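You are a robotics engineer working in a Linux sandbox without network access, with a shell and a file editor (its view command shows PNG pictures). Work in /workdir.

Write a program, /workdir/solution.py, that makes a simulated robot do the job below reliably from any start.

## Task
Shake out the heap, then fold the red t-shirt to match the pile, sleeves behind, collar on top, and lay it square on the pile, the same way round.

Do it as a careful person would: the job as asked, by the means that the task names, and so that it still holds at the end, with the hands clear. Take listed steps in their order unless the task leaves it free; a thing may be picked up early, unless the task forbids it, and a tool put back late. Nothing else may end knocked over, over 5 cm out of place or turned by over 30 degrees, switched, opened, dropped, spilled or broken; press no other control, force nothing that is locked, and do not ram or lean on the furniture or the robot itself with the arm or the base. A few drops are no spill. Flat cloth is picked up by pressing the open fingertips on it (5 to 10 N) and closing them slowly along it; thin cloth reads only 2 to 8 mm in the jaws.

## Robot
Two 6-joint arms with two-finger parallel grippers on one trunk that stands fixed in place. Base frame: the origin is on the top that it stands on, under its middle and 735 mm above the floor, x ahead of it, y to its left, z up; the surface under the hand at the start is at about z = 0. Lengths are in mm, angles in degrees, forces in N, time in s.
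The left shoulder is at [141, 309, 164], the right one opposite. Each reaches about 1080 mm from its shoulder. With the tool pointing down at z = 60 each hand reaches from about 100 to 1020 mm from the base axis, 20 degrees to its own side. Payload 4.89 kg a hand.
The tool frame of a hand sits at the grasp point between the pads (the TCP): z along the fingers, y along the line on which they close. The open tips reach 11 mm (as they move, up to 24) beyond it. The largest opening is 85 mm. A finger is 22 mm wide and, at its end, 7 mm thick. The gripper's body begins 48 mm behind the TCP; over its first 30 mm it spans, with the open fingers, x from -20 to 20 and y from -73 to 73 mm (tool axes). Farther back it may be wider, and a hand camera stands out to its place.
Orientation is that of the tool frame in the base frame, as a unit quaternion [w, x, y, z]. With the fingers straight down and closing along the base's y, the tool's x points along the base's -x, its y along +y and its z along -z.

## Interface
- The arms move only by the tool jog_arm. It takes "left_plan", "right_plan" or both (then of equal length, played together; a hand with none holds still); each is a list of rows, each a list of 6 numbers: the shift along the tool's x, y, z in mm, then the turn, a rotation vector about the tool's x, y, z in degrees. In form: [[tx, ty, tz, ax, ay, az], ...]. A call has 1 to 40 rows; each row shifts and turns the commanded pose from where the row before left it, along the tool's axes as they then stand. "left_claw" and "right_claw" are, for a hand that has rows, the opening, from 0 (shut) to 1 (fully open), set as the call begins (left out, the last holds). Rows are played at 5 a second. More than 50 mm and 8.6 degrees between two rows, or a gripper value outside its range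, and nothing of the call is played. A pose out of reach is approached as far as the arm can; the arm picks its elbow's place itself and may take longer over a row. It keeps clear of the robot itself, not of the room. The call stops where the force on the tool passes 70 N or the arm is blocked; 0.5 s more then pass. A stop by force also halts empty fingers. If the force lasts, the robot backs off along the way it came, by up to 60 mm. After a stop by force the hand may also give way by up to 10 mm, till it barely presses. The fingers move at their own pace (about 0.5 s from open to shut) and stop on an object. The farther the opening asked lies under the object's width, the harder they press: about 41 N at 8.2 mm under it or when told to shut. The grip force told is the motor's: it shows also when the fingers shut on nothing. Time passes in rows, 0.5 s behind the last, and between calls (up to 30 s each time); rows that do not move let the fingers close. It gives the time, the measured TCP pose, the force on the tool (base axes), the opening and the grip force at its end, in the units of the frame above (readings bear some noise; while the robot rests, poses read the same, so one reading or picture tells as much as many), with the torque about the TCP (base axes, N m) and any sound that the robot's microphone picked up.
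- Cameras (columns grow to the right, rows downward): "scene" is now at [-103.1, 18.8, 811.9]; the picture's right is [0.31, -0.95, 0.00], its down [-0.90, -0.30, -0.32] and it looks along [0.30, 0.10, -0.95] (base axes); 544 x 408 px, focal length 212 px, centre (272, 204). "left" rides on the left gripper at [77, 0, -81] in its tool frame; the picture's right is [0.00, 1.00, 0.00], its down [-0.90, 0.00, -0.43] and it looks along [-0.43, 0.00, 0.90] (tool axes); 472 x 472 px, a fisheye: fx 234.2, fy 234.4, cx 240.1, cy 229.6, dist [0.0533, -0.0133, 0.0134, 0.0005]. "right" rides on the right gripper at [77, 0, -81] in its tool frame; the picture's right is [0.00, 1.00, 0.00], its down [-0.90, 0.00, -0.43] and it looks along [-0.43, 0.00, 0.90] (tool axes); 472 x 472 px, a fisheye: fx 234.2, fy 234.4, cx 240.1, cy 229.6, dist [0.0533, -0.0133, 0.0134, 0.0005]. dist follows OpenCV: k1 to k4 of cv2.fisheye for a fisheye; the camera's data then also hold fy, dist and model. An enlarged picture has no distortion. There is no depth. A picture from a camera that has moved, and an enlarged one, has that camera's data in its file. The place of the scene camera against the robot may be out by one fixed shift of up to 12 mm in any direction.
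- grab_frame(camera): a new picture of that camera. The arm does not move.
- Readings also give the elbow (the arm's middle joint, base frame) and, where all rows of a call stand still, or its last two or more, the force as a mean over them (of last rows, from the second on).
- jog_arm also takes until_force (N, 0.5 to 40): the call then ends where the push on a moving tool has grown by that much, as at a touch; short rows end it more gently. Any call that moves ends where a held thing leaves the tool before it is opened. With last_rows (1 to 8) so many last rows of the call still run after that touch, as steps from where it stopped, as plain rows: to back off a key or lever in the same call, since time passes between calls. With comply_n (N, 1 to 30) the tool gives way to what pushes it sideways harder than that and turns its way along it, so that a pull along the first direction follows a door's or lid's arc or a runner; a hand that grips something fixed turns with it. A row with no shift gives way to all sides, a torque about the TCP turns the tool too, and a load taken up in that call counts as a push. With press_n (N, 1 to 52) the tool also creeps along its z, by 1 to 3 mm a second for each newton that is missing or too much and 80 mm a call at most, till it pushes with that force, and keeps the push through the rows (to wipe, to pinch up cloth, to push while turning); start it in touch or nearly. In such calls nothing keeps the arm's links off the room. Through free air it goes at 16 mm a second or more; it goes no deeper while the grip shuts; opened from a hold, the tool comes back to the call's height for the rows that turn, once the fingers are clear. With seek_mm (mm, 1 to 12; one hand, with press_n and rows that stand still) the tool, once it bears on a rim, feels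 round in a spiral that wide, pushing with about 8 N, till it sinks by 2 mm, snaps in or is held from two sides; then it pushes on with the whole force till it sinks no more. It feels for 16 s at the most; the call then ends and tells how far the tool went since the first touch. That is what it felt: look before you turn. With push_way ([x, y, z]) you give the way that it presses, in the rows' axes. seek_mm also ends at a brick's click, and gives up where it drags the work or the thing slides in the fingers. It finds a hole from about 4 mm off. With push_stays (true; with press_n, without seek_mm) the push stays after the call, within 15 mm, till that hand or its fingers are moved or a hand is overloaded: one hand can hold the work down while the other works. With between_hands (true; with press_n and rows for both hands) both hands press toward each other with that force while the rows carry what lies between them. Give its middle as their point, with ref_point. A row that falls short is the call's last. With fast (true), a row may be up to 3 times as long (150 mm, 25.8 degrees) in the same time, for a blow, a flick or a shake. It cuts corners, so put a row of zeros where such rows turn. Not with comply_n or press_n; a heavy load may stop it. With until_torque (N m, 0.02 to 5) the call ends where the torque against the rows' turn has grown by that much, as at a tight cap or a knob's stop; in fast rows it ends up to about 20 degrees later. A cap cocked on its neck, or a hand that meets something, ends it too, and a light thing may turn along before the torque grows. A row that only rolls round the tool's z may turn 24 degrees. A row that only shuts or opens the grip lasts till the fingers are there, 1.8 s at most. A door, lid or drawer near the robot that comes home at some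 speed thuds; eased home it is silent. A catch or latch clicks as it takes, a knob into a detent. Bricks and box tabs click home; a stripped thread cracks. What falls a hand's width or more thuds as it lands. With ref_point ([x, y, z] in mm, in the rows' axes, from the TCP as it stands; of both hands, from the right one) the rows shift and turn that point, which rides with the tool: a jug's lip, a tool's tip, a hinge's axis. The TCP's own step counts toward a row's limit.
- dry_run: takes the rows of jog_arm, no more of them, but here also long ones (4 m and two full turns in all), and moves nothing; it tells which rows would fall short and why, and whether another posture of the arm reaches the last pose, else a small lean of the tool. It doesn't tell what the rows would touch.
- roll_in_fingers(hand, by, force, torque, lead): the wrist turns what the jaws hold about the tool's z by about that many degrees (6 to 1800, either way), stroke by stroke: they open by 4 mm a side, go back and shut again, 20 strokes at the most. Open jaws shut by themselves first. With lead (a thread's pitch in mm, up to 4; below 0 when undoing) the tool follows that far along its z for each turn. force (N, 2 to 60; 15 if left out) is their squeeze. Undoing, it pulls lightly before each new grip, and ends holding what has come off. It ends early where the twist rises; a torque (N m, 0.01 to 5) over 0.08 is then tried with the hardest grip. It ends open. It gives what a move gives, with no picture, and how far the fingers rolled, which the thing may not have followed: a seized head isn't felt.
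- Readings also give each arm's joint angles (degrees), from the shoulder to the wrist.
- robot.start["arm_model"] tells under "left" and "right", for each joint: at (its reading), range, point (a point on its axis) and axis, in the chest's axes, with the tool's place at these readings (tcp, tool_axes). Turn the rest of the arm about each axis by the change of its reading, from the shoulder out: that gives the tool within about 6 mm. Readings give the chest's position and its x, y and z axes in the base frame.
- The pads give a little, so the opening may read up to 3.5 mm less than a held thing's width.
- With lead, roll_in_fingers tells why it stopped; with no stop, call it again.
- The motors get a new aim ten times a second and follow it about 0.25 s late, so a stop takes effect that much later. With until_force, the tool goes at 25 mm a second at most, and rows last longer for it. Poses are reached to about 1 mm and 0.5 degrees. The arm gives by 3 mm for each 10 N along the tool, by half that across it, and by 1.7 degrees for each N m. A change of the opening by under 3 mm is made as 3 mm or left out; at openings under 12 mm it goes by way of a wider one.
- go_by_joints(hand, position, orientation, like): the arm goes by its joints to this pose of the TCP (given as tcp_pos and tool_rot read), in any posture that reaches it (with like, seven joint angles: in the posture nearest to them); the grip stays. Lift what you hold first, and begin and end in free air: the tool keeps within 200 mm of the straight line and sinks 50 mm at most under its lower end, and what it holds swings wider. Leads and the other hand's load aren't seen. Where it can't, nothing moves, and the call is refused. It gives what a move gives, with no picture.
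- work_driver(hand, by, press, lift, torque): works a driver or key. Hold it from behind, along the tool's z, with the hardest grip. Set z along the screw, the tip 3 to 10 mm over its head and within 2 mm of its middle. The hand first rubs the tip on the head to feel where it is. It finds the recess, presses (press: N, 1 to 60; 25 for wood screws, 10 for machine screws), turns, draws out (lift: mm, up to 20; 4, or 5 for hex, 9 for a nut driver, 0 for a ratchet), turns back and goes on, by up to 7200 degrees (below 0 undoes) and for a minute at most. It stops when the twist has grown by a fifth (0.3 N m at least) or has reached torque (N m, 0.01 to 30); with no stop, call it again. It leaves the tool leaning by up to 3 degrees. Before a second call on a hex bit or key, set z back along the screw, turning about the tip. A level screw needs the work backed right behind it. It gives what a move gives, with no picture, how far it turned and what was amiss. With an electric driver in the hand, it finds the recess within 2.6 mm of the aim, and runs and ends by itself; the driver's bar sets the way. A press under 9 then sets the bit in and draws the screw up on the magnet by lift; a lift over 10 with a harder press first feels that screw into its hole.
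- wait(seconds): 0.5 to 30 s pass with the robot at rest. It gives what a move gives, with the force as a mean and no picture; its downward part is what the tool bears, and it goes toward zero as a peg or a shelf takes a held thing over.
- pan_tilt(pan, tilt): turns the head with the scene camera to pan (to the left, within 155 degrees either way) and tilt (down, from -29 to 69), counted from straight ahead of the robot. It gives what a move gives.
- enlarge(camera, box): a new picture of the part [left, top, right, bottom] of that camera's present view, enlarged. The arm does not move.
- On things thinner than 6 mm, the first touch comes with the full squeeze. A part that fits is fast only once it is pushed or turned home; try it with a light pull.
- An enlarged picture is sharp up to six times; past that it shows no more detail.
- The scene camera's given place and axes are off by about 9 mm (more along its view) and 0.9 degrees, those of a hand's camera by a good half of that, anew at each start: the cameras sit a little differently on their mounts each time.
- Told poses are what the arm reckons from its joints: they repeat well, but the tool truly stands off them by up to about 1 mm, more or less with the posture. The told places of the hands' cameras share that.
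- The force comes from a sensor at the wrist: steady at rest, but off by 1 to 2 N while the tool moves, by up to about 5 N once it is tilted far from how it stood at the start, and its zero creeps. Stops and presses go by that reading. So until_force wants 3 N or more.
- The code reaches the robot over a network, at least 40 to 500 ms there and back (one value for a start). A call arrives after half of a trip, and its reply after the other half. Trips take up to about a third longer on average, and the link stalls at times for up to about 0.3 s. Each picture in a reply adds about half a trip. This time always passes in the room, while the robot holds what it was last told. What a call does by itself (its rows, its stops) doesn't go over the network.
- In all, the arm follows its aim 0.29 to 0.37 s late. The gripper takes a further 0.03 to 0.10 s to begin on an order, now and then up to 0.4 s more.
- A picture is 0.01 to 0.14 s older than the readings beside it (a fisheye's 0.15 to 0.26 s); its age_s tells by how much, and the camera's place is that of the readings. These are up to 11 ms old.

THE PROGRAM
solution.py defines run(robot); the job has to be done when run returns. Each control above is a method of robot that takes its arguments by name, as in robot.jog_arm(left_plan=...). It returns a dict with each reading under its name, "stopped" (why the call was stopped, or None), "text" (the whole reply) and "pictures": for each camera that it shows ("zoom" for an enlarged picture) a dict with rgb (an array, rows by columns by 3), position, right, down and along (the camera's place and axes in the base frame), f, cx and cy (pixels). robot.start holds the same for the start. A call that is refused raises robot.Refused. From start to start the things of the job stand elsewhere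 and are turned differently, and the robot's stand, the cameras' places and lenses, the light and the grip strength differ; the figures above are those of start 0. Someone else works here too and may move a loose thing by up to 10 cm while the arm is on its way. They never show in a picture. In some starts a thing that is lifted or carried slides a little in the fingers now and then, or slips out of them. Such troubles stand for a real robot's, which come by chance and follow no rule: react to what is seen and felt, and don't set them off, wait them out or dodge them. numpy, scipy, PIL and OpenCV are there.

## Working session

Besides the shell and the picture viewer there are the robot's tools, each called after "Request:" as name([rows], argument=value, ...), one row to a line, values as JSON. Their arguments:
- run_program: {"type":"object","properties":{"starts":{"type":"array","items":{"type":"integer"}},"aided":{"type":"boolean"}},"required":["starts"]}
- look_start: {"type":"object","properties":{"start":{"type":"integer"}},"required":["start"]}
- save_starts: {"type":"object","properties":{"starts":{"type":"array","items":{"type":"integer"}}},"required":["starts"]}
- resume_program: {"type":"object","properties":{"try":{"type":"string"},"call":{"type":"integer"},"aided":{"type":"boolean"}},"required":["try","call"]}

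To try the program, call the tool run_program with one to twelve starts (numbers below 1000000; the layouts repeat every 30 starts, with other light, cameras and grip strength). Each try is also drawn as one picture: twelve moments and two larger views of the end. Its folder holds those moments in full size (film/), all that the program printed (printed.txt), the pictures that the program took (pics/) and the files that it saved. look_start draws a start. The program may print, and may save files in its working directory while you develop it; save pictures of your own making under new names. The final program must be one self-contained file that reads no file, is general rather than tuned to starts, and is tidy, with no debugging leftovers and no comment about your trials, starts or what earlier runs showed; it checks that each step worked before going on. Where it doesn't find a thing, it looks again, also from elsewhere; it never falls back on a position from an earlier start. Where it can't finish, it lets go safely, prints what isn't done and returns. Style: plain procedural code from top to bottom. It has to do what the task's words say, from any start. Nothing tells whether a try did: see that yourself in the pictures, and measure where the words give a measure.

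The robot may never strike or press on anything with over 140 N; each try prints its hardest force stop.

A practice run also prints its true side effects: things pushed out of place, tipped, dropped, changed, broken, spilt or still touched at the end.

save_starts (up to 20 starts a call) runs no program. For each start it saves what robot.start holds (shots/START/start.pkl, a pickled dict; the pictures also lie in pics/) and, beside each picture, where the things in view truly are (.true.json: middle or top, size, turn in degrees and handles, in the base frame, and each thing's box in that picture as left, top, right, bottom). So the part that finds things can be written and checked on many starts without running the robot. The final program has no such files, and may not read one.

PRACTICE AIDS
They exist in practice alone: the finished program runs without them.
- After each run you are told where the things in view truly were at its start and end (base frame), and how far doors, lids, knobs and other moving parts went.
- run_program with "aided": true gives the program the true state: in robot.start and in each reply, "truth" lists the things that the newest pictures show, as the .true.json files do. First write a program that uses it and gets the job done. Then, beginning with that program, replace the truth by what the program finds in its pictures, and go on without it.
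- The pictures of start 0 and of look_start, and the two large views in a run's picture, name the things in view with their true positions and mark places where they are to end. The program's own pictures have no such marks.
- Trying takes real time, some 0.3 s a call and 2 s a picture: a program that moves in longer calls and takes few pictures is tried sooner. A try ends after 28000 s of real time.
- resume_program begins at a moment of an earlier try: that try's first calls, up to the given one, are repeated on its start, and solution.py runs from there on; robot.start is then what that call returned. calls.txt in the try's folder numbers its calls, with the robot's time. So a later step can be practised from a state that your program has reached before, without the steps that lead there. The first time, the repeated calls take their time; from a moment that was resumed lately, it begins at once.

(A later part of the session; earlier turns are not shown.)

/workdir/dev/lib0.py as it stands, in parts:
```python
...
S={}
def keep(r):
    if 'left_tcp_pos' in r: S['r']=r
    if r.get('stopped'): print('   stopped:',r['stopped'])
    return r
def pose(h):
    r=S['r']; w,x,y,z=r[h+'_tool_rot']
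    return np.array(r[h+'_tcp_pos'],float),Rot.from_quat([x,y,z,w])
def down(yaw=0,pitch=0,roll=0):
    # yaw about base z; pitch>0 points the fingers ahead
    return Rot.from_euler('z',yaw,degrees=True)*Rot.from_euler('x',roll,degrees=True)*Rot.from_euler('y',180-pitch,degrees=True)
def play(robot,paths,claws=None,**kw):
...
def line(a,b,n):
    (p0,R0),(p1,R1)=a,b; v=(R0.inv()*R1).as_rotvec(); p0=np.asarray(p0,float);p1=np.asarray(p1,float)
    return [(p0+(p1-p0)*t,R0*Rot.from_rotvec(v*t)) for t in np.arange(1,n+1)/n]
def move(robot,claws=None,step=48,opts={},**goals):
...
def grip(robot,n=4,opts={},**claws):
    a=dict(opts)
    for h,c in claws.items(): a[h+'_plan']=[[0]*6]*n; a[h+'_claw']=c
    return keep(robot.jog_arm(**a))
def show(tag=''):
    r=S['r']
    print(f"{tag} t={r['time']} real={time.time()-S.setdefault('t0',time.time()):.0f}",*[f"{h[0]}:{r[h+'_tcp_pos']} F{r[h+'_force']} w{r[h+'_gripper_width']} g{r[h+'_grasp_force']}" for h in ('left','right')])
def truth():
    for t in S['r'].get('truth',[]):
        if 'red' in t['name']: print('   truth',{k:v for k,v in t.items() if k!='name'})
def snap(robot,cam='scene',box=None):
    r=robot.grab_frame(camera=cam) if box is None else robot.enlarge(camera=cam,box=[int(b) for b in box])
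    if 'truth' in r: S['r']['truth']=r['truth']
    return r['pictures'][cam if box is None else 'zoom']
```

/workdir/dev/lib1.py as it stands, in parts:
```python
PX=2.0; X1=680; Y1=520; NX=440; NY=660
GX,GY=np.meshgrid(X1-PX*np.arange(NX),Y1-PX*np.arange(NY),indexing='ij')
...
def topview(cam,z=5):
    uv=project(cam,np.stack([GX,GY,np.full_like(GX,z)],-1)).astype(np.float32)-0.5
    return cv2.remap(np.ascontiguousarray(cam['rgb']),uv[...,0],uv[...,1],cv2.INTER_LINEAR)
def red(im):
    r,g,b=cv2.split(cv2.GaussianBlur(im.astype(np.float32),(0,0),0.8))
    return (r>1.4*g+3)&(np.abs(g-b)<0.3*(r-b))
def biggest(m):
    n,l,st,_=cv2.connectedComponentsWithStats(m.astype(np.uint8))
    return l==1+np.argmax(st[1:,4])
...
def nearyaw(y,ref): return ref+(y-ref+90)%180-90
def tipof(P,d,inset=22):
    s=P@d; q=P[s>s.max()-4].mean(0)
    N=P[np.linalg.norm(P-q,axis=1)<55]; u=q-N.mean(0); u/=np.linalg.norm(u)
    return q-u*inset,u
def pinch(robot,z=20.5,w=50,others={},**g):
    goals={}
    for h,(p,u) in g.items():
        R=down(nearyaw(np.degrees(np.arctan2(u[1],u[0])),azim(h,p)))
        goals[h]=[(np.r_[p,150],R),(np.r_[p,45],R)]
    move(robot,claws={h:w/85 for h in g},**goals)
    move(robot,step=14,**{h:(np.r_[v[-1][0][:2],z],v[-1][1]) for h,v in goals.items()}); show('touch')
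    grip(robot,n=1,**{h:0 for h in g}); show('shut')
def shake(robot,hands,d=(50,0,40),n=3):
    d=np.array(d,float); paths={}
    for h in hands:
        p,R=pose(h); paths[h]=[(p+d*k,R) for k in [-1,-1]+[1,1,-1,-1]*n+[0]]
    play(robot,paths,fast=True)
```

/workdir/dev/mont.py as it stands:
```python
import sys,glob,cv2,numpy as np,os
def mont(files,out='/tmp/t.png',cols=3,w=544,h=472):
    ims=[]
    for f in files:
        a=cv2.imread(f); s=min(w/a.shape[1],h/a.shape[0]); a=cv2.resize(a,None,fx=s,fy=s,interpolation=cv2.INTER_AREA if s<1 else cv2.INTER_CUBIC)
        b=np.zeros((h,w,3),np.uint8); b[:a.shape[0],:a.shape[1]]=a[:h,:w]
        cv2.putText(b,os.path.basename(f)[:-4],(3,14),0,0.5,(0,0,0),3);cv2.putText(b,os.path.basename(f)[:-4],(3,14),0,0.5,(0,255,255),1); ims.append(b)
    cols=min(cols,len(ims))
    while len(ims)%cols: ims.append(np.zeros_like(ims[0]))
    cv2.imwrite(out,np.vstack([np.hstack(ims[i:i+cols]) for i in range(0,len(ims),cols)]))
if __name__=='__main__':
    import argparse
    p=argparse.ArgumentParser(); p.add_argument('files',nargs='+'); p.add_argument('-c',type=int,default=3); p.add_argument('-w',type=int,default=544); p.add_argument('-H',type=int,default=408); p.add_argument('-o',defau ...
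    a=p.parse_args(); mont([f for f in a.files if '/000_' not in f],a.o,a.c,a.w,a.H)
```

View /tmp/t.png

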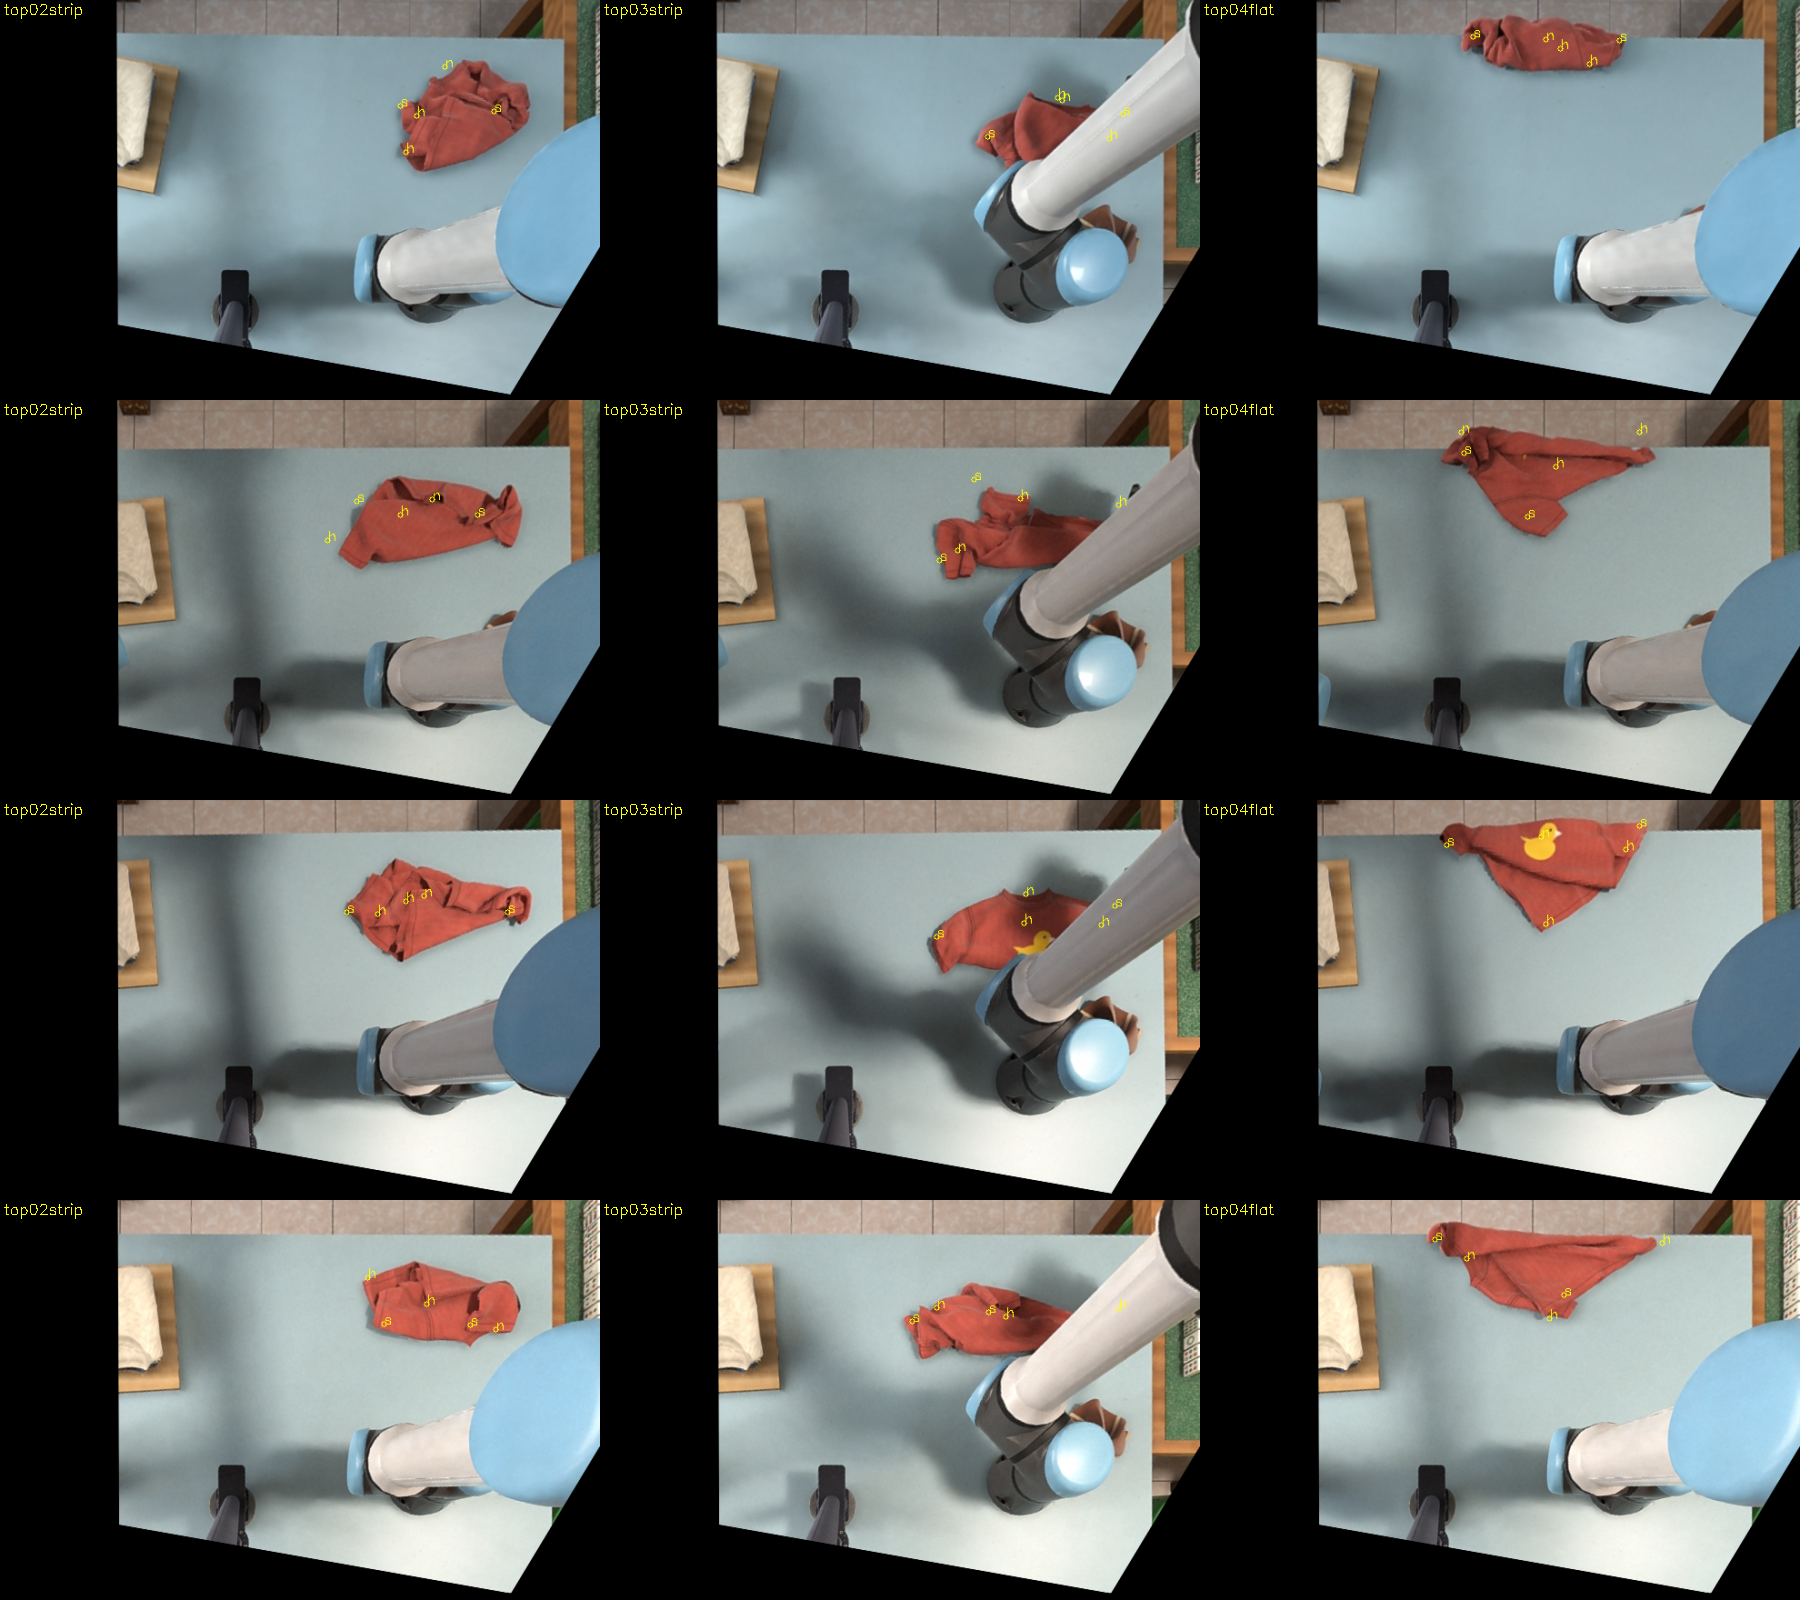

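View /tmp/u.png

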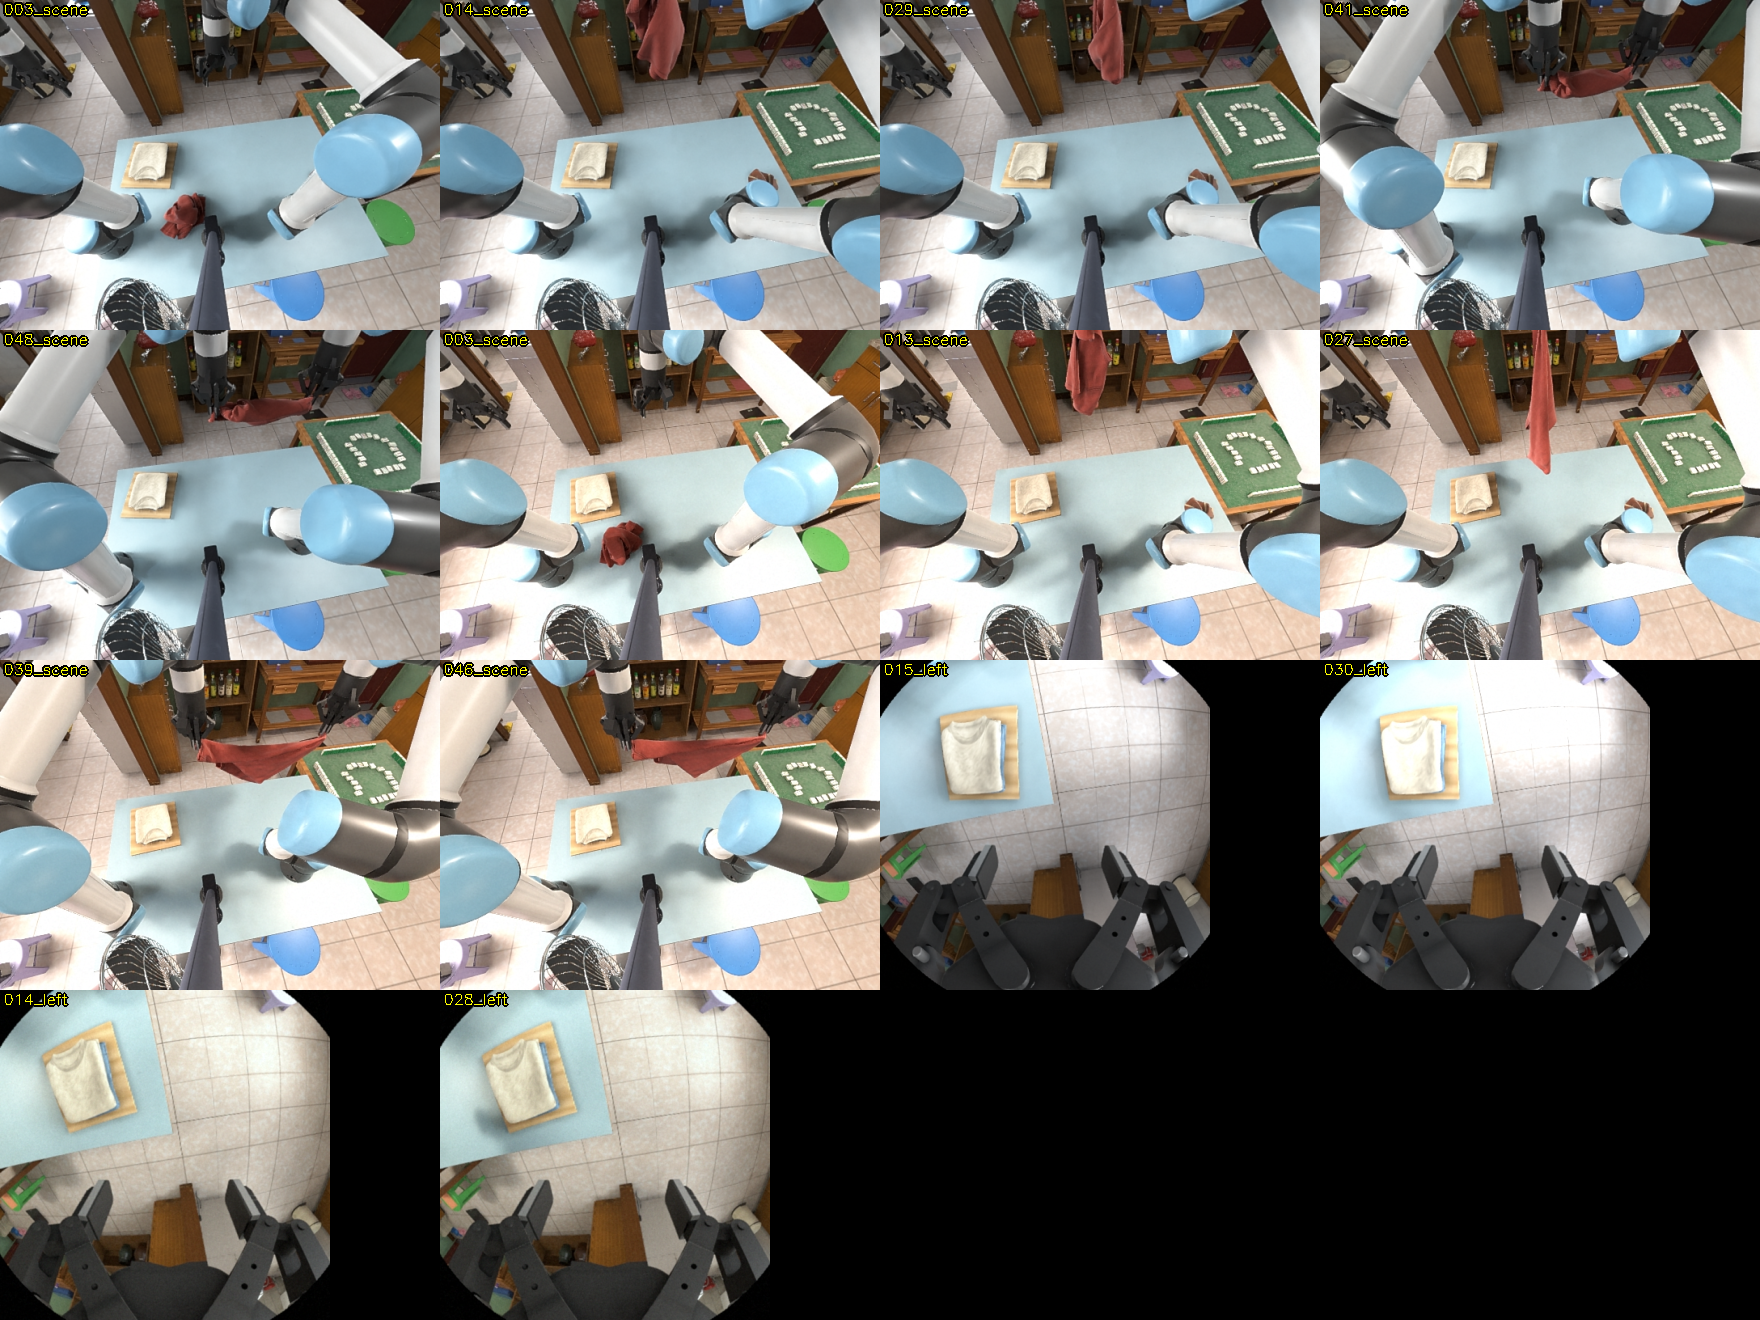

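```bash
cd /workdir; cat >> dev/lib1.py <<'EOF'
RP=((480,-230,400),down(0)); LP=((520,250,400),down(-20))
def tr():
    t=[t for t in S['r']['truth'] if 'red' in t['name']][0]
    return np.array(t['own_corners']+[t['neck']],float)
def hlook(robot,tag='',go=True):
    if go: move(robot,left=LP,right=RP)
    cam=snap(robot,'right')
    top=topview(cam,3); m=biggest(red(top)&(GX<640)&(GY>-740))
    S['n']=S.get('n',0)+1
    o=top[:,:,::-1].copy()
    for p,nm in zip(tr(),['h','h','s','s','n']):
        c=(int((Y1-p[1])/PX),int((X1-p[0])/PX)); cv2.circle(o,c,3,(0,255,255),1); cv2.putText(o,nm,c,0,0.5,(0,255,255),1)
    cv2.imwrite(f'top{S["n"]:02d}{tag}.png',o)
    print('look',tag,'area',m.sum()*PX*PX/100,tr().tolist(),[t['lies_open'] for t in S['r']['truth'] if 'red' in t['name']])
    return np.c_[GX[m],GY[m]]
def unit(v): v=np.asarray(v,float); return v/np.linalg.norm(v)
def ang(v): return np.degrees(np.arctan2(v[1],v[0]))
def yawof(h): return ang(-pose(h)[1].apply([1,0,0]))
EOF
cat > dev/e3.py <<'EOF'
def run(robot):
    keep(robot.start)
    P=hlook(robot,'a'); T=tr()
    g={}
    for h,q in (('right',T[0,:2]),('left',T[1,:2])):
        N=P[np.linalg.norm(P-q,axis=1)<50]; u=unit(q-N.mean(0)); g[h]=(q-u*18,u)
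    move(robot,left=((450,-100,250),down(-40)),right=((520,-450,250),down(0)))
    pinch(robot,w=40,**g)
    d=275; yl=nearyaw(yawof('left'),-20); yr=yawof('right')
    move(robot,left=((400,-200+d/2,470),down(yawof('left'))),right=((400,-200-d/2,470),down(yr))); show('up')
    for k in range(3):
        if S['r']['right_force'][1]-S['r']['left_force'][1]>3: break
        pl,Rl=pose('left'); move(robot,left=(pl+[0,12,0],Rl)); show('stretch')
    keep(robot.pan_tilt(pan=-20,tilt=45))
    shake(robot,['left','right'],(50,0,20),2); snap(robot); truth()
    pl,Rl=pose('left'); pr,Rr=pose('right')
    move(robot,left=[((200,pl[1],430),Rl),((230,pl[1],350),Rl),((570,pl[1],35),Rl)],right=[((230,pr[1],430),Rr),((230,pr[1],350),Rr),((570,pr[1],35),Rr)])
    grip(robot,n=1,left=.5,right=.5)
    move(robot,left=(pose('left')[0]+[0,0,100],Rl),right=(pose('right')[0]+[0,0,100],Rr))
    hlook(robot,'flat'); snap(robot,'right',[100,20,380,300]); show('end')
EOF
cat dev/lib0.py dev/lib1.py dev/e3.py > solution.py
```

```text
(no output)
```

Request:
resume_program(try="runs/007_start3", call=40, aided=true)

```text
start 3: the program ran to its end; ended at 111 s after 17 calls; force stops 0; side effects: none; picture: runs/008_start3/film.png
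truly, at the start (base frame, mm): red t-shirt middle [123.0, 129.0, 32.0], its own corners (two of the hem, then the upper outer ends) [[44.0, 125.0, 1.0], [116.0, 134.0, 1.0], [172.0, 31.0, 1.0], [68.0, 206.0, 1.0]], the middle of its top edge [207.0, 107.0, 5.0], 21% lying open; folded cream t-shirt middle [396.0, 247.0, 41.0], turned 95.0 degrees; folded blue t-shirt middle [394.0, 253.0, 20.0], turned 92.0 degrees; linen board middle [397.0, 252.0, 5.0], turned 94.0 degrees
truly, at the end (base frame, mm): red t-shirt middle [468.0, -117.0, 8.0], its own corners (two of the hem, then the upper outer ends) [[567.0, -333.0, 5.0], [589.0, -36.0, 35.0], [273.0, 14.0, 10.0], [542.0, -81.0, 19.0]], the middle of its top edge [357.0, -18.0, 8.0], 48% lying open; folded cream t-shirt middle [396.0, 247.0, 41.0], turned 95.0 degrees; folded blue t-shirt middle [394.0, 253.0, 20.0], turned 92.0 degrees; linen board middle [397.0, 252.0, 5.0], turned 94.0 degrees
look a area 558.44 [[586.0, -497.0, 6.0], [420.0, -248.0, 26.0], [594.0, 4.0, 7.0], [472.0, -281.0, 1.0], [551.0, -67.0, 2.0]] [0.39]
   short left 5 [ 438.2 -252.2   25.7] [ 437.6839784  -251.35811078   20.5       ]
touch t=87.1 real=-0 l:[438.2, -252.2, 25.7] F[-0.8, 1.1, 10.5] w40.9 g3.2 r:[585.0, -478.9, 22.2] F[-1.7, 0.4, 6.5] w40.5 g0.3
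shut t=92.8 real=45 l:[438.7, -253.0, 27.5] F[-1.2, 0.1, 13.7] w4.0 g21.8 r:[584.4, -478.8, 24.0] F[-1.6, 0.5, 10.5] w3.6 g8.8
   short left 6 [401.1 -63.6 464.1] [400.  -62.5 470. ]
up t=96.5 real=72 l:[401.1, -63.6, 464.1] F[0.3, 0.0, -0.7] w3.6 g21.4 r:[400.2, -340.0, 466.8] F[0.0, 0.1, -0.8] w3.6 g8.8
stretch t=97.3 real=78 l:[401.1, -52.3, 463.6] F[0.0, -2.0, -0.2] w3.6 g22.4 r:[400.2, -339.9, 466.8] F[0.1, 1.6, -1.1] w3.6 g9.0
   truth {'centre': [407.0, -122.0, 317.0], 'corners': [[339.0, -40.0, 162.0], [400.0, -355.0, 456.0], [402.0, -355.0, 455.0], [412.0, -26.0, 132.0]], 'top_z': 474.0, 'own_corners': [[401.0, -355.0, 446.0], [388.0, -48.0, 454.0], [376.0, -16.0, 114.0], [397.0, -80.0, 404.0]], 'lies_open': 0.1, 'neck': [365.0, -35.0, 211.0]}
look flat area 678.56 [[567.0, -333.0, 5.0], [589.0, -36.0, 35.0], [273.0, 14.0, 10.0], [542.0, -81.0, 19.0], [357.0, -18.0, 8.0]] [0.48]
end t=110.9 real=164 l:[518.1, 248.4, 401.7] F[-0.2, 0.3, -0.1] w42.8 g0.0 r:[480.1, -230.9, 400.6] F[-0.2, 0.1, 0.0] w42.8 g0.1
```

```bash
cd /workdir; ls runs/008_start3/pics; python3 dev/mont.py runs/008_start3/top*.png runs/008_start3/pics/*_{scene,zoom}.png -c 2 -w 800 -H 540; tail -18 runs/008_start3/calls.txt | tr '\n' ';'
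```

```text
054_right.json
054_right.png
066_scene.json
066_scene.png
072_right.json
072_right.png
073_zoom.json
073_zoom.png
40 77.7 s jog_arm;41 79.0 s jog_arm;42 79.0 s grab_frame;43 82.5 s jog_arm;44 85.9 s jog_arm;45 87.1 s jog_arm;46 92.8 s jog_arm;47 96.5 s jog_arm;48 97.3 s jog_arm;49 98.6 s pan_tilt;50 101.5 s jog_arm;51 101.6 s grab_frame;52 105.7 s jog_arm;53 106.8 s jog_arm;54 108.0 s jog_arm;55 110.9 s jog_arm;56 111.0 s grab_frame;57 111.2 s enlarge;
```

View /tmp/t.png

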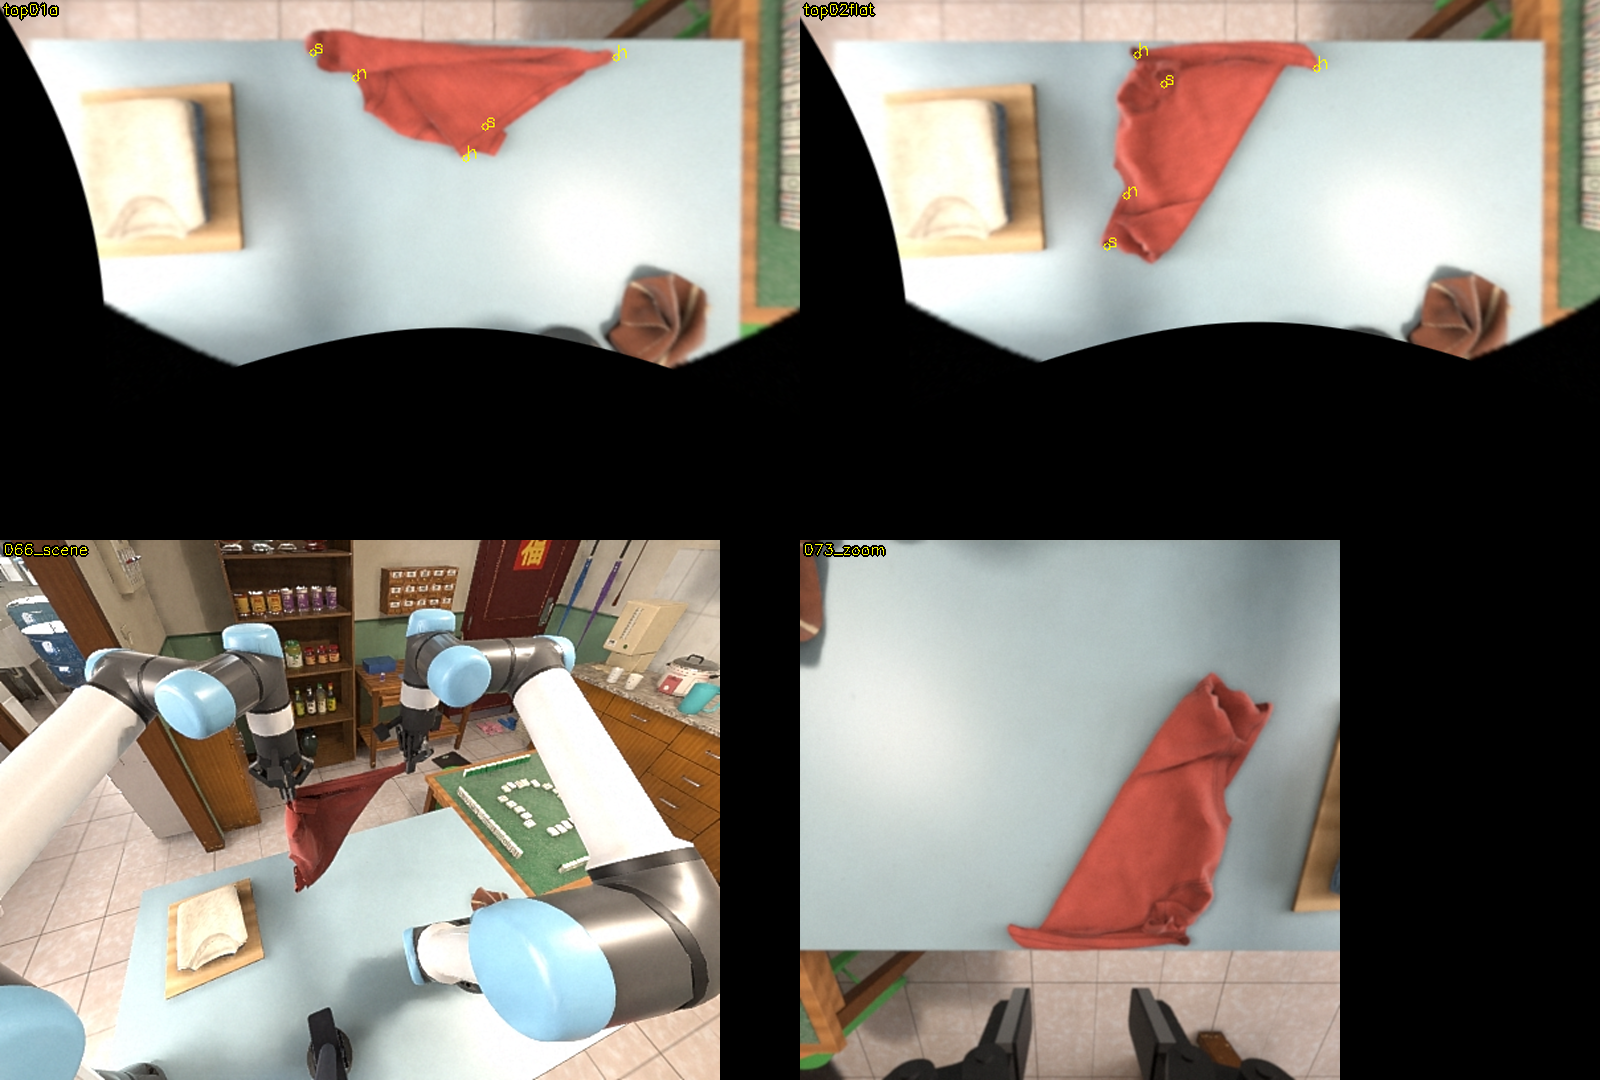

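```bash
cd /workdir; cat > dev/e3.py <<'EOF'
def run(robot):
    keep(robot.start)
    P=hlook(robot,'a'); T=tr()
    g={'left':tipof(P,np.array([0,1.]),20),'right':(np.array([462,-160.]),unit([-1,0.35]))}
    print(g)
    move(robot,left=((540,50,250),down(-40)),right=((470,-230,250),down(0)))
    pinch(robot,w=40,z=22,**g)
    d=300; 
    move(robot,claws={'left':0,'right':0},left=((400,-170+d/2,470),down(yawof('left'))),right=((400,-170-d/2,470),down(yawof('right')))); show('up')
    for k in range(8):
        if S['r']['right_force'][1]-S['r']['left_force'][1]>2: break
        pl,Rl=pose('left'); move(robot,left=(pl+[0,15,0],Rl)); show('stretch')
    keep(robot.pan_tilt(pan=-20,tilt=45))
    shake(robot,['left','right'],(50,0,20),2); snap(robot); truth()
    pl,Rl=pose('left'); pr,Rr=pose('right')
    move(robot,left=[((200,pl[1],430),Rl),((200,pl[1],350),Rl),((500,pl[1],60),Rl),((570,pl[1],35),Rl)],right=[((200,pr[1],430),Rr),((200,pr[1],350),Rr),((500,pr[1],60),Rr),((570,pr[1],35),Rr)])
    grip(robot,n=1,left=.5,right=.5)
    move(robot,left=(pose('left')[0]+[0,0,100],Rl),right=(pose('right')[0]+[0,0,100],Rr))
    hlook(robot,'flat'); snap(robot,'right',[100,20,380,300]); show('end')
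EOF
cat dev/lib0.py dev/lib1.py dev/e3.py > solution.py
```

```text
(no output)
```

Request:
resume_program(try="runs/007_start3", call=40, aided=true)

```text
start 3: the program ran to its end; ended at 108 s after 16 calls; force stops 0; side effects: none; picture: runs/009_start3/film.png
truly, at the start (base frame, mm): red t-shirt middle [123.0, 129.0, 32.0], its own corners (two of the hem, then the upper outer ends) [[44.0, 125.0, 1.0], [116.0, 134.0, 1.0], [172.0, 31.0, 1.0], [68.0, 206.0, 1.0]], the middle of its top edge [207.0, 107.0, 5.0], 21% lying open; folded cream t-shirt middle [396.0, 247.0, 41.0], turned 95.0 degrees; folded blue t-shirt middle [394.0, 253.0, 20.0], turned 92.0 degrees; linen board middle [397.0, 252.0, 5.0], turned 94.0 degrees
truly, at the end (base frame, mm): red t-shirt middle [483.0, -202.0, 7.0], its own corners (two of the hem, then the upper outer ends) [[224.0, -293.0, 2.0], [373.0, -82.0, 2.0], [659.0, -74.0, -28.0], [478.0, -324.0, 15.0]], the middle of its top edge [548.0, -205.0, 14.0], 66% lying open; folded cream t-shirt middle [396.0, 247.0, 41.0], turned 95.0 degrees; folded blue t-shirt middle [394.0, 253.0, 20.0], turned 92.0 degrees; linen board middle [397.0, 252.0, 5.0], turned 94.0 degrees
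look a area 559.08 [[586.0, -497.0, 6.0], [420.0, -248.0, 26.0], [594.0, 4.0, 7.0], [472.0, -281.0, 1.0], [551.0, -67.0, 2.0]] [0.39]
{'left': (array([604.55405424,  -4.98661421]), array([0.17229729, 0.985045  ])), 'right': (array([ 462., -160.]), array([-0.94385836,  0.33035042]))}
touch t=85.5 real=-0 l:[604.8, -5.3, 22.0] F[0.1, 0.1, 0.4] w40.9 g0.3 r:[462.2, -160.3, 24.8] F[-0.5, -0.2, 6.5] w40.5 g1.0
shut t=91.2 real=62 l:[605.8, -5.8, 26.3] F[2.2, 0.1, 8.8] w4.0 g21.8 r:[462.7, -160.5, 26.6] F[-1.4, -1.1, 13.5] w6.8 g4.7
   short right 6 [ 399.3 -321.7  464. ] [ 400. -320.  470.]
up t=94.1 real=92 l:[402.4, -19.2, 467.7] F[0.1, -1.7, -0.4] w4.0 g21.4 r:[399.3, -321.7, 464.0] F[-0.6, 2.5, -0.1] w4.0 g21.5
   truth {'centre': [433.0, -191.0, 331.0], 'corners': [[371.0, -360.0, 320.0], [405.0, -369.0, 304.0], [538.0, -85.0, 213.0], [402.0, 8.0, 448.0]], 'top_z': 477.0, 'own_corners': [[464.0, -275.0, 74.0], [538.0, -85.0, 213.0], [405.0, -6.0, 451.0], [386.0, -306.0, 330.0]], 'lies_open': 0.23, 'neck': [372.0, -209.0, 427.0]}
look flat area 943.28 [[224.0, -293.0, 2.0], [373.0, -82.0, 2.0], [659.0, -74.0, -28.0], [478.0, -324.0, 15.0], [548.0, -205.0, 14.0]] [0.66]
end t=107.8 real=179 l:[518.5, 249.4, 400.9] F[0.3, 0.0, -0.3] w42.8 g0.1 r:[480.1, -229.8, 400.6] F[0.1, 0.2, -0.2] w43.1 g0.0
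```

```bash
cd /workdir; python3 dev/mont.py runs/009_start3/top*.png runs/009_start3/pics/*_{scene,zoom}.png -c 2 -w 800 -H 540
```

```text
(no output)
```

View /tmp/t.png

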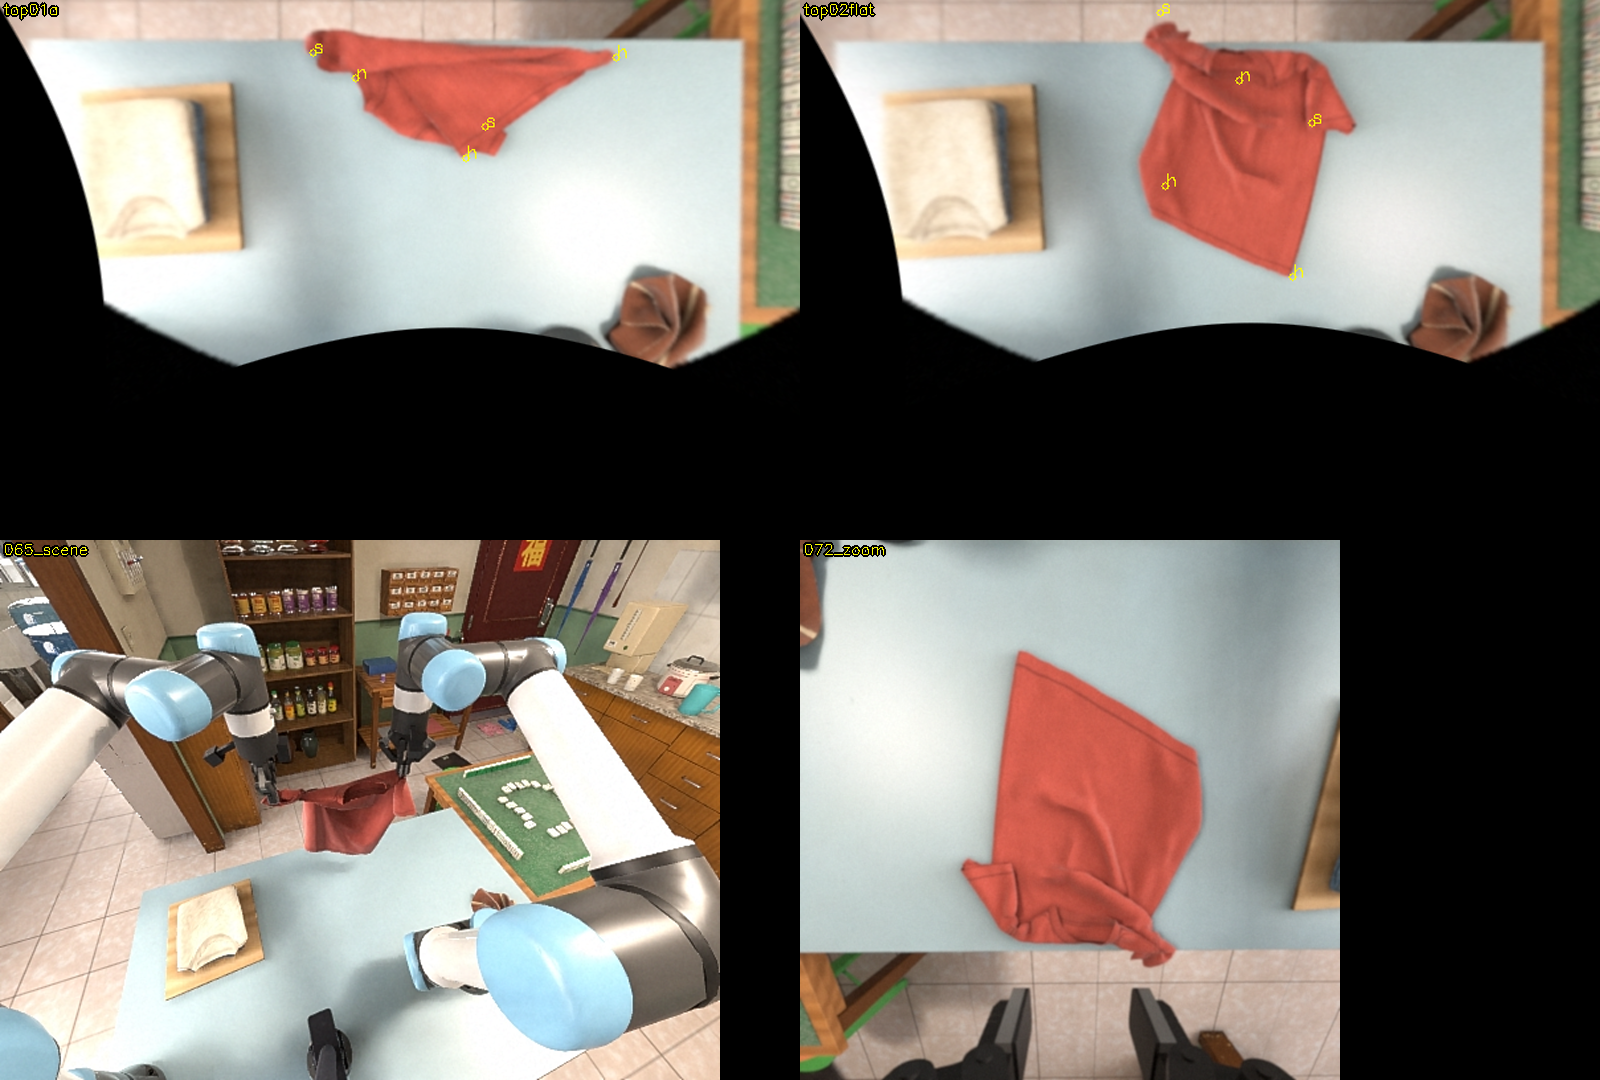

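```bash
cd /workdir; cat >> dev/lib1.py <<'EOF'
def smooth(robot,claws=None,step=48,box=5,**goals):
    m=max(len(g) for g in goals.values())
    cur={h:pose(h) for h in goals}; paths={h:[] for h in goals}; first=dict(cur)
    for k in range(m):
        nx={h:g[min(k,len(g)-1)] for h,g in goals.items()}
        n=max(1,max(int(np.ceil(max(np.linalg.norm(np.asarray(nx[h][0])-cur[h][0])/step,np.degrees((cur[h][1].inv()*nx[h][1]).magnitude())/8.))) for h in goals))
        for h in goals: paths[h]+=line(cur[h],nx[h],n); cur[h]=(np.asarray(nx[h][0],float),nx[h][1])
    for h,p in paths.items():
        p=[first[h]]*(box-1)+p+[p[-1]]*(box-1)
        paths[h]=[(np.mean([a for a,_ in p[i:i+box]],0),Rot.concatenate([b for _,b in p[i:i+box]]).mean()) for i in range(len(p)-box+1)]
    return play(robot,paths,claws)
def stretch(robot,lim=2.0,n=8,st=8):
    for k in range(n):
        (pl,Rl),(pr,Rr)=pose('left'),pose('right'); u=unit(pl-pr)
        f=(np.array(S['r']['right_force'])-S['r']['left_force'])@u
        print('   span',round(np.linalg.norm(pl-pr)),'pull',round(f,1))
        if f>lim: break
        move(robot,left=(pl+u*st,Rl),right=(pr-u*st,Rr))
def layout(robot,yc=-190,x0=190,x1=570,top=440,L=390):
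    (pl,Rl),(pr,Rr)=pose('left'),pose('right'); d=np.linalg.norm(pl-pr)
    W=[(x0+60,top),(x0,L+20),(x1-50,70),(x1,32)]
    smooth(robot,left=[((x,yc+d/2,z),Rl) for x,z in W[:2]],right=[((x,yc-d/2,z),Rr) for x,z in W[:2]])
    smooth(robot,left=[((x,yc+d/2,z),Rl) for x,z in W[2:]],right=[((x,yc-d/2,z),Rr) for x,z in W[2:]])
    letgo(robot,['left','right'])
def letgo(robot,hands,w=0.45):
    play(robot,{h:[pose(h),(pose(h)[0]+[0,0,20],pose(h)[1]),(pose(h)[0]+[0,0,65],pose(h)[1]),(pose(h)[0]+[0,0,110],pose(h)[1])] for h in hands},{h:w for h in hands})
C2={'left':0,'right':0}
EOF
cat > dev/e3.py <<'EOF'
def run(robot):
    keep(robot.start)
    keep(robot.pan_tilt(pan=-20,tilt=45))
    g={'left':(np.array([580,-95.]),unit([0.3,1])),'right':(np.array([572,-312.]),unit([0.3,-1]))}
    move(robot,left=((540,0,250),down(-40)),right=((540,-330,250),down(0)))
    pinch(robot,w=40,z=24,**g)
    d=200
    smooth(robot,claws=C2,left=[((420,-190+d/2,450),down(yawof('left')))],right=[((420,-190-d/2,450),down(yawof('right')))]); show('up')
    stretch(robot); snap(robot); truth()
    layout(robot)
    P=hlook(robot,'sh'); snap(robot,'right',[100,20,380,300]); T=tr()
    g={}
    for h,q in zip(('right','left'),sorted(T[:2,:2],key=lambda q:q[1])):
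        N=P[np.linalg.norm(P-q,axis=1)<50]; u=unit(q-N.mean(0)); g[h]=(q-u*22,u)
    move(robot,left=((330,-50,250),down(-40)),right=((330,-330,250),down(0)))
    pinch(robot,w=40,z=23,**g)
    d=260
    smooth(robot,claws=C2,left=[((400,-190+d/2,450),down(yawof('left')))],right=[((400,-190-d/2,450),down(yawof('right')))]); show('up')
    stretch(robot); snap(robot); truth()
    layout(robot,yc=-170)
    P=hlook(robot,'hem'); snap(robot,'right',[100,20,380,300]); show('end')
EOF
cat dev/lib0.py dev/lib1.py dev/e3.py > solution.py; tail -3 runs/009_start3/calls.txt
```

```text
54 107.8 s jog_arm
55 107.8 s grab_frame
56 108.0 s enlarge
```

Request:
resume_program(try="runs/009_start3", call=54, aided=true)

```text
start 3: the program ran to its end; ended at 168 s after 35 calls; force stops 0; side effects: none; picture: runs/010_start3/film.png
truly, at the start (base frame, mm): red t-shirt middle [123.0, 129.0, 32.0], its own corners (two of the hem, then the upper outer ends) [[44.0, 125.0, 1.0], [116.0, 134.0, 1.0], [172.0, 31.0, 1.0], [68.0, 206.0, 1.0]], the middle of its top edge [207.0, 107.0, 5.0], 21% lying open; folded cream t-shirt middle [396.0, 247.0, 41.0], turned 95.0 degrees; folded blue t-shirt middle [394.0, 253.0, 20.0], turned 92.0 degrees; linen board middle [397.0, 252.0, 5.0], turned 94.0 degrees
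truly, at the end (base frame, mm): red t-shirt middle [469.0, -193.0, 8.0], its own corners (two of the hem, then the upper outer ends) [[230.0, -314.0, 2.0], [320.0, -44.0, 7.0], [523.0, -11.0, 5.0], [485.0, -313.0, 15.0]], the middle of its top edge [583.0, -191.0, 33.0], 72% lying open; folded cream t-shirt middle [396.0, 247.0, 41.0], turned 95.0 degrees; folded blue t-shirt middle [394.0, 253.0, 20.0], turned 92.0 degrees; linen board middle [397.0, 252.0, 5.0], turned 94.0 degrees
touch t=115.3 real=-0 l:[581.2, -95.6, 28.0] F[0.3, 0.1, 7.1] w40.9 g0.8 r:[572.0, -312.3, 26.0] F[-0.8, 0.8, 4.5] w40.5 g0.7
shut t=117.5 real=33 l:[581.7, -96.5, 31.0] F[2.7, -0.8, 11.0] w8.0 g20.9 r:[572.8, -312.1, 27.8] F[0.9, 1.1, 7.6] w4.4 g21.8
up t=121.0 real=65 l:[422.7, -91.6, 445.5] F[0.2, 0.2, -0.6] w7.2 g19.5 r:[420.3, -289.6, 446.3] F[-0.5, 0.3, -0.3] w4.0 g21.8
   span 198 pull 0.1
   span 214 pull 1.0
   span 230 pull 3.4
   truth {'centre': [417.0, -189.0, 316.0], 'corners': [[432.0, -19.0, 381.0], [408.0, -355.0, 324.0], [442.0, -365.0, 311.0], [446.0, -16.0, 392.0]], 'top_z': 460.0, 'own_corners': [[412.0, -309.0, 74.0], [433.0, -41.0, 149.0], [445.0, -22.0, 347.0], [386.0, -307.0, 352.0]], 'lies_open': 0.13, 'neck': [398.0, -189.0, 438.0]}
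look sh area 1054.08 [[230.0, -314.0, 2.0], [321.0, -44.0, 7.0], [523.0, -11.0, 5.0], [489.0, -316.0, 16.0], [583.0, -192.0, 33.0]] [0.73]
   short right 12 [ 247.4 -299.1   57.3] [ 246.89187393 -299.90515714   45.        ]
   short right 34 [ 247.2 -299.2   57.1] [ 246.89187393 -299.90515714   23.        ]
   short left 15 [330.4 -63.6  37.7] [329.52633681 -64.28057151  23.        ]
touch t=141.6 real=183 l:[330.4, -63.6, 37.7] F[-0.5, 0.1, 0.3] w38.4 g0.0 r:[247.2, -299.2, 57.1] F[-0.4, 0.0, -0.1] w41.2 g0.1
shut t=147.2 real=227 l:[330.4, -63.6, 37.7] F[-0.5, 0.2, 0.1] w0.0 g0.0 r:[247.2, -299.2, 57.1] F[0.0, 0.0, -0.2] w0.0 g13.4
up t=150.5 real=238 l:[397.9, -59.1, 450.4] F[-0.2, 0.0, -0.5] w0.0 g0.0 r:[399.5, -320.5, 449.5] F[-0.1, 0.1, 0.1] w0.0 g12.8
   span 261 pull 0.1
   span 278 pull 0.8
   span 292 pull 0.1
   span 309 pull 1.2
   span 325 pull 1.0
   span 341 pull 0.7
   span 357 pull 0.5
   span 373 pull 0.5
   truth {'centre': [469.0, -194.0, 8.0], 'corners': [[230.0, -314.0, 2.0], [559.0, -356.0, 10.0], [598.0, -37.0, 8.0], [291.0, -49.0, 9.0]], 'top_z': 35.0, 'own_corners': [[230.0, -314.0, 2.0], [320.0, -44.0, 7.0], [523.0, -11.0, 5.0], [489.0, -316.0, 16.0]], 'lies_open': 0.73, 'neck': [583.0, -192.0, 33.0]}
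look hem area 1051.32 [[230.0, -314.0, 2.0], [320.0, -44.0, 7.0], [523.0, -11.0, 5.0], [485.0, -313.0, 15.0], [583.0, -191.0, 33.0]] [0.72]
end t=167.9 real=288 l:[520.9, 250.1, 399.8] F[0.0, -0.2, -0.4] w38.0 g0.1 r:[480.6, -230.0, 399.7] F[-0.3, -0.2, 0.6] w38.0 g0.1
```

```bash
cd /workdir; python3 dev/mont.py runs/010_start3/top*.png runs/010_start3/pics/*_{scene,zoom}.png -c 2 -w 800 -H 540
```

```text
(no output)
```

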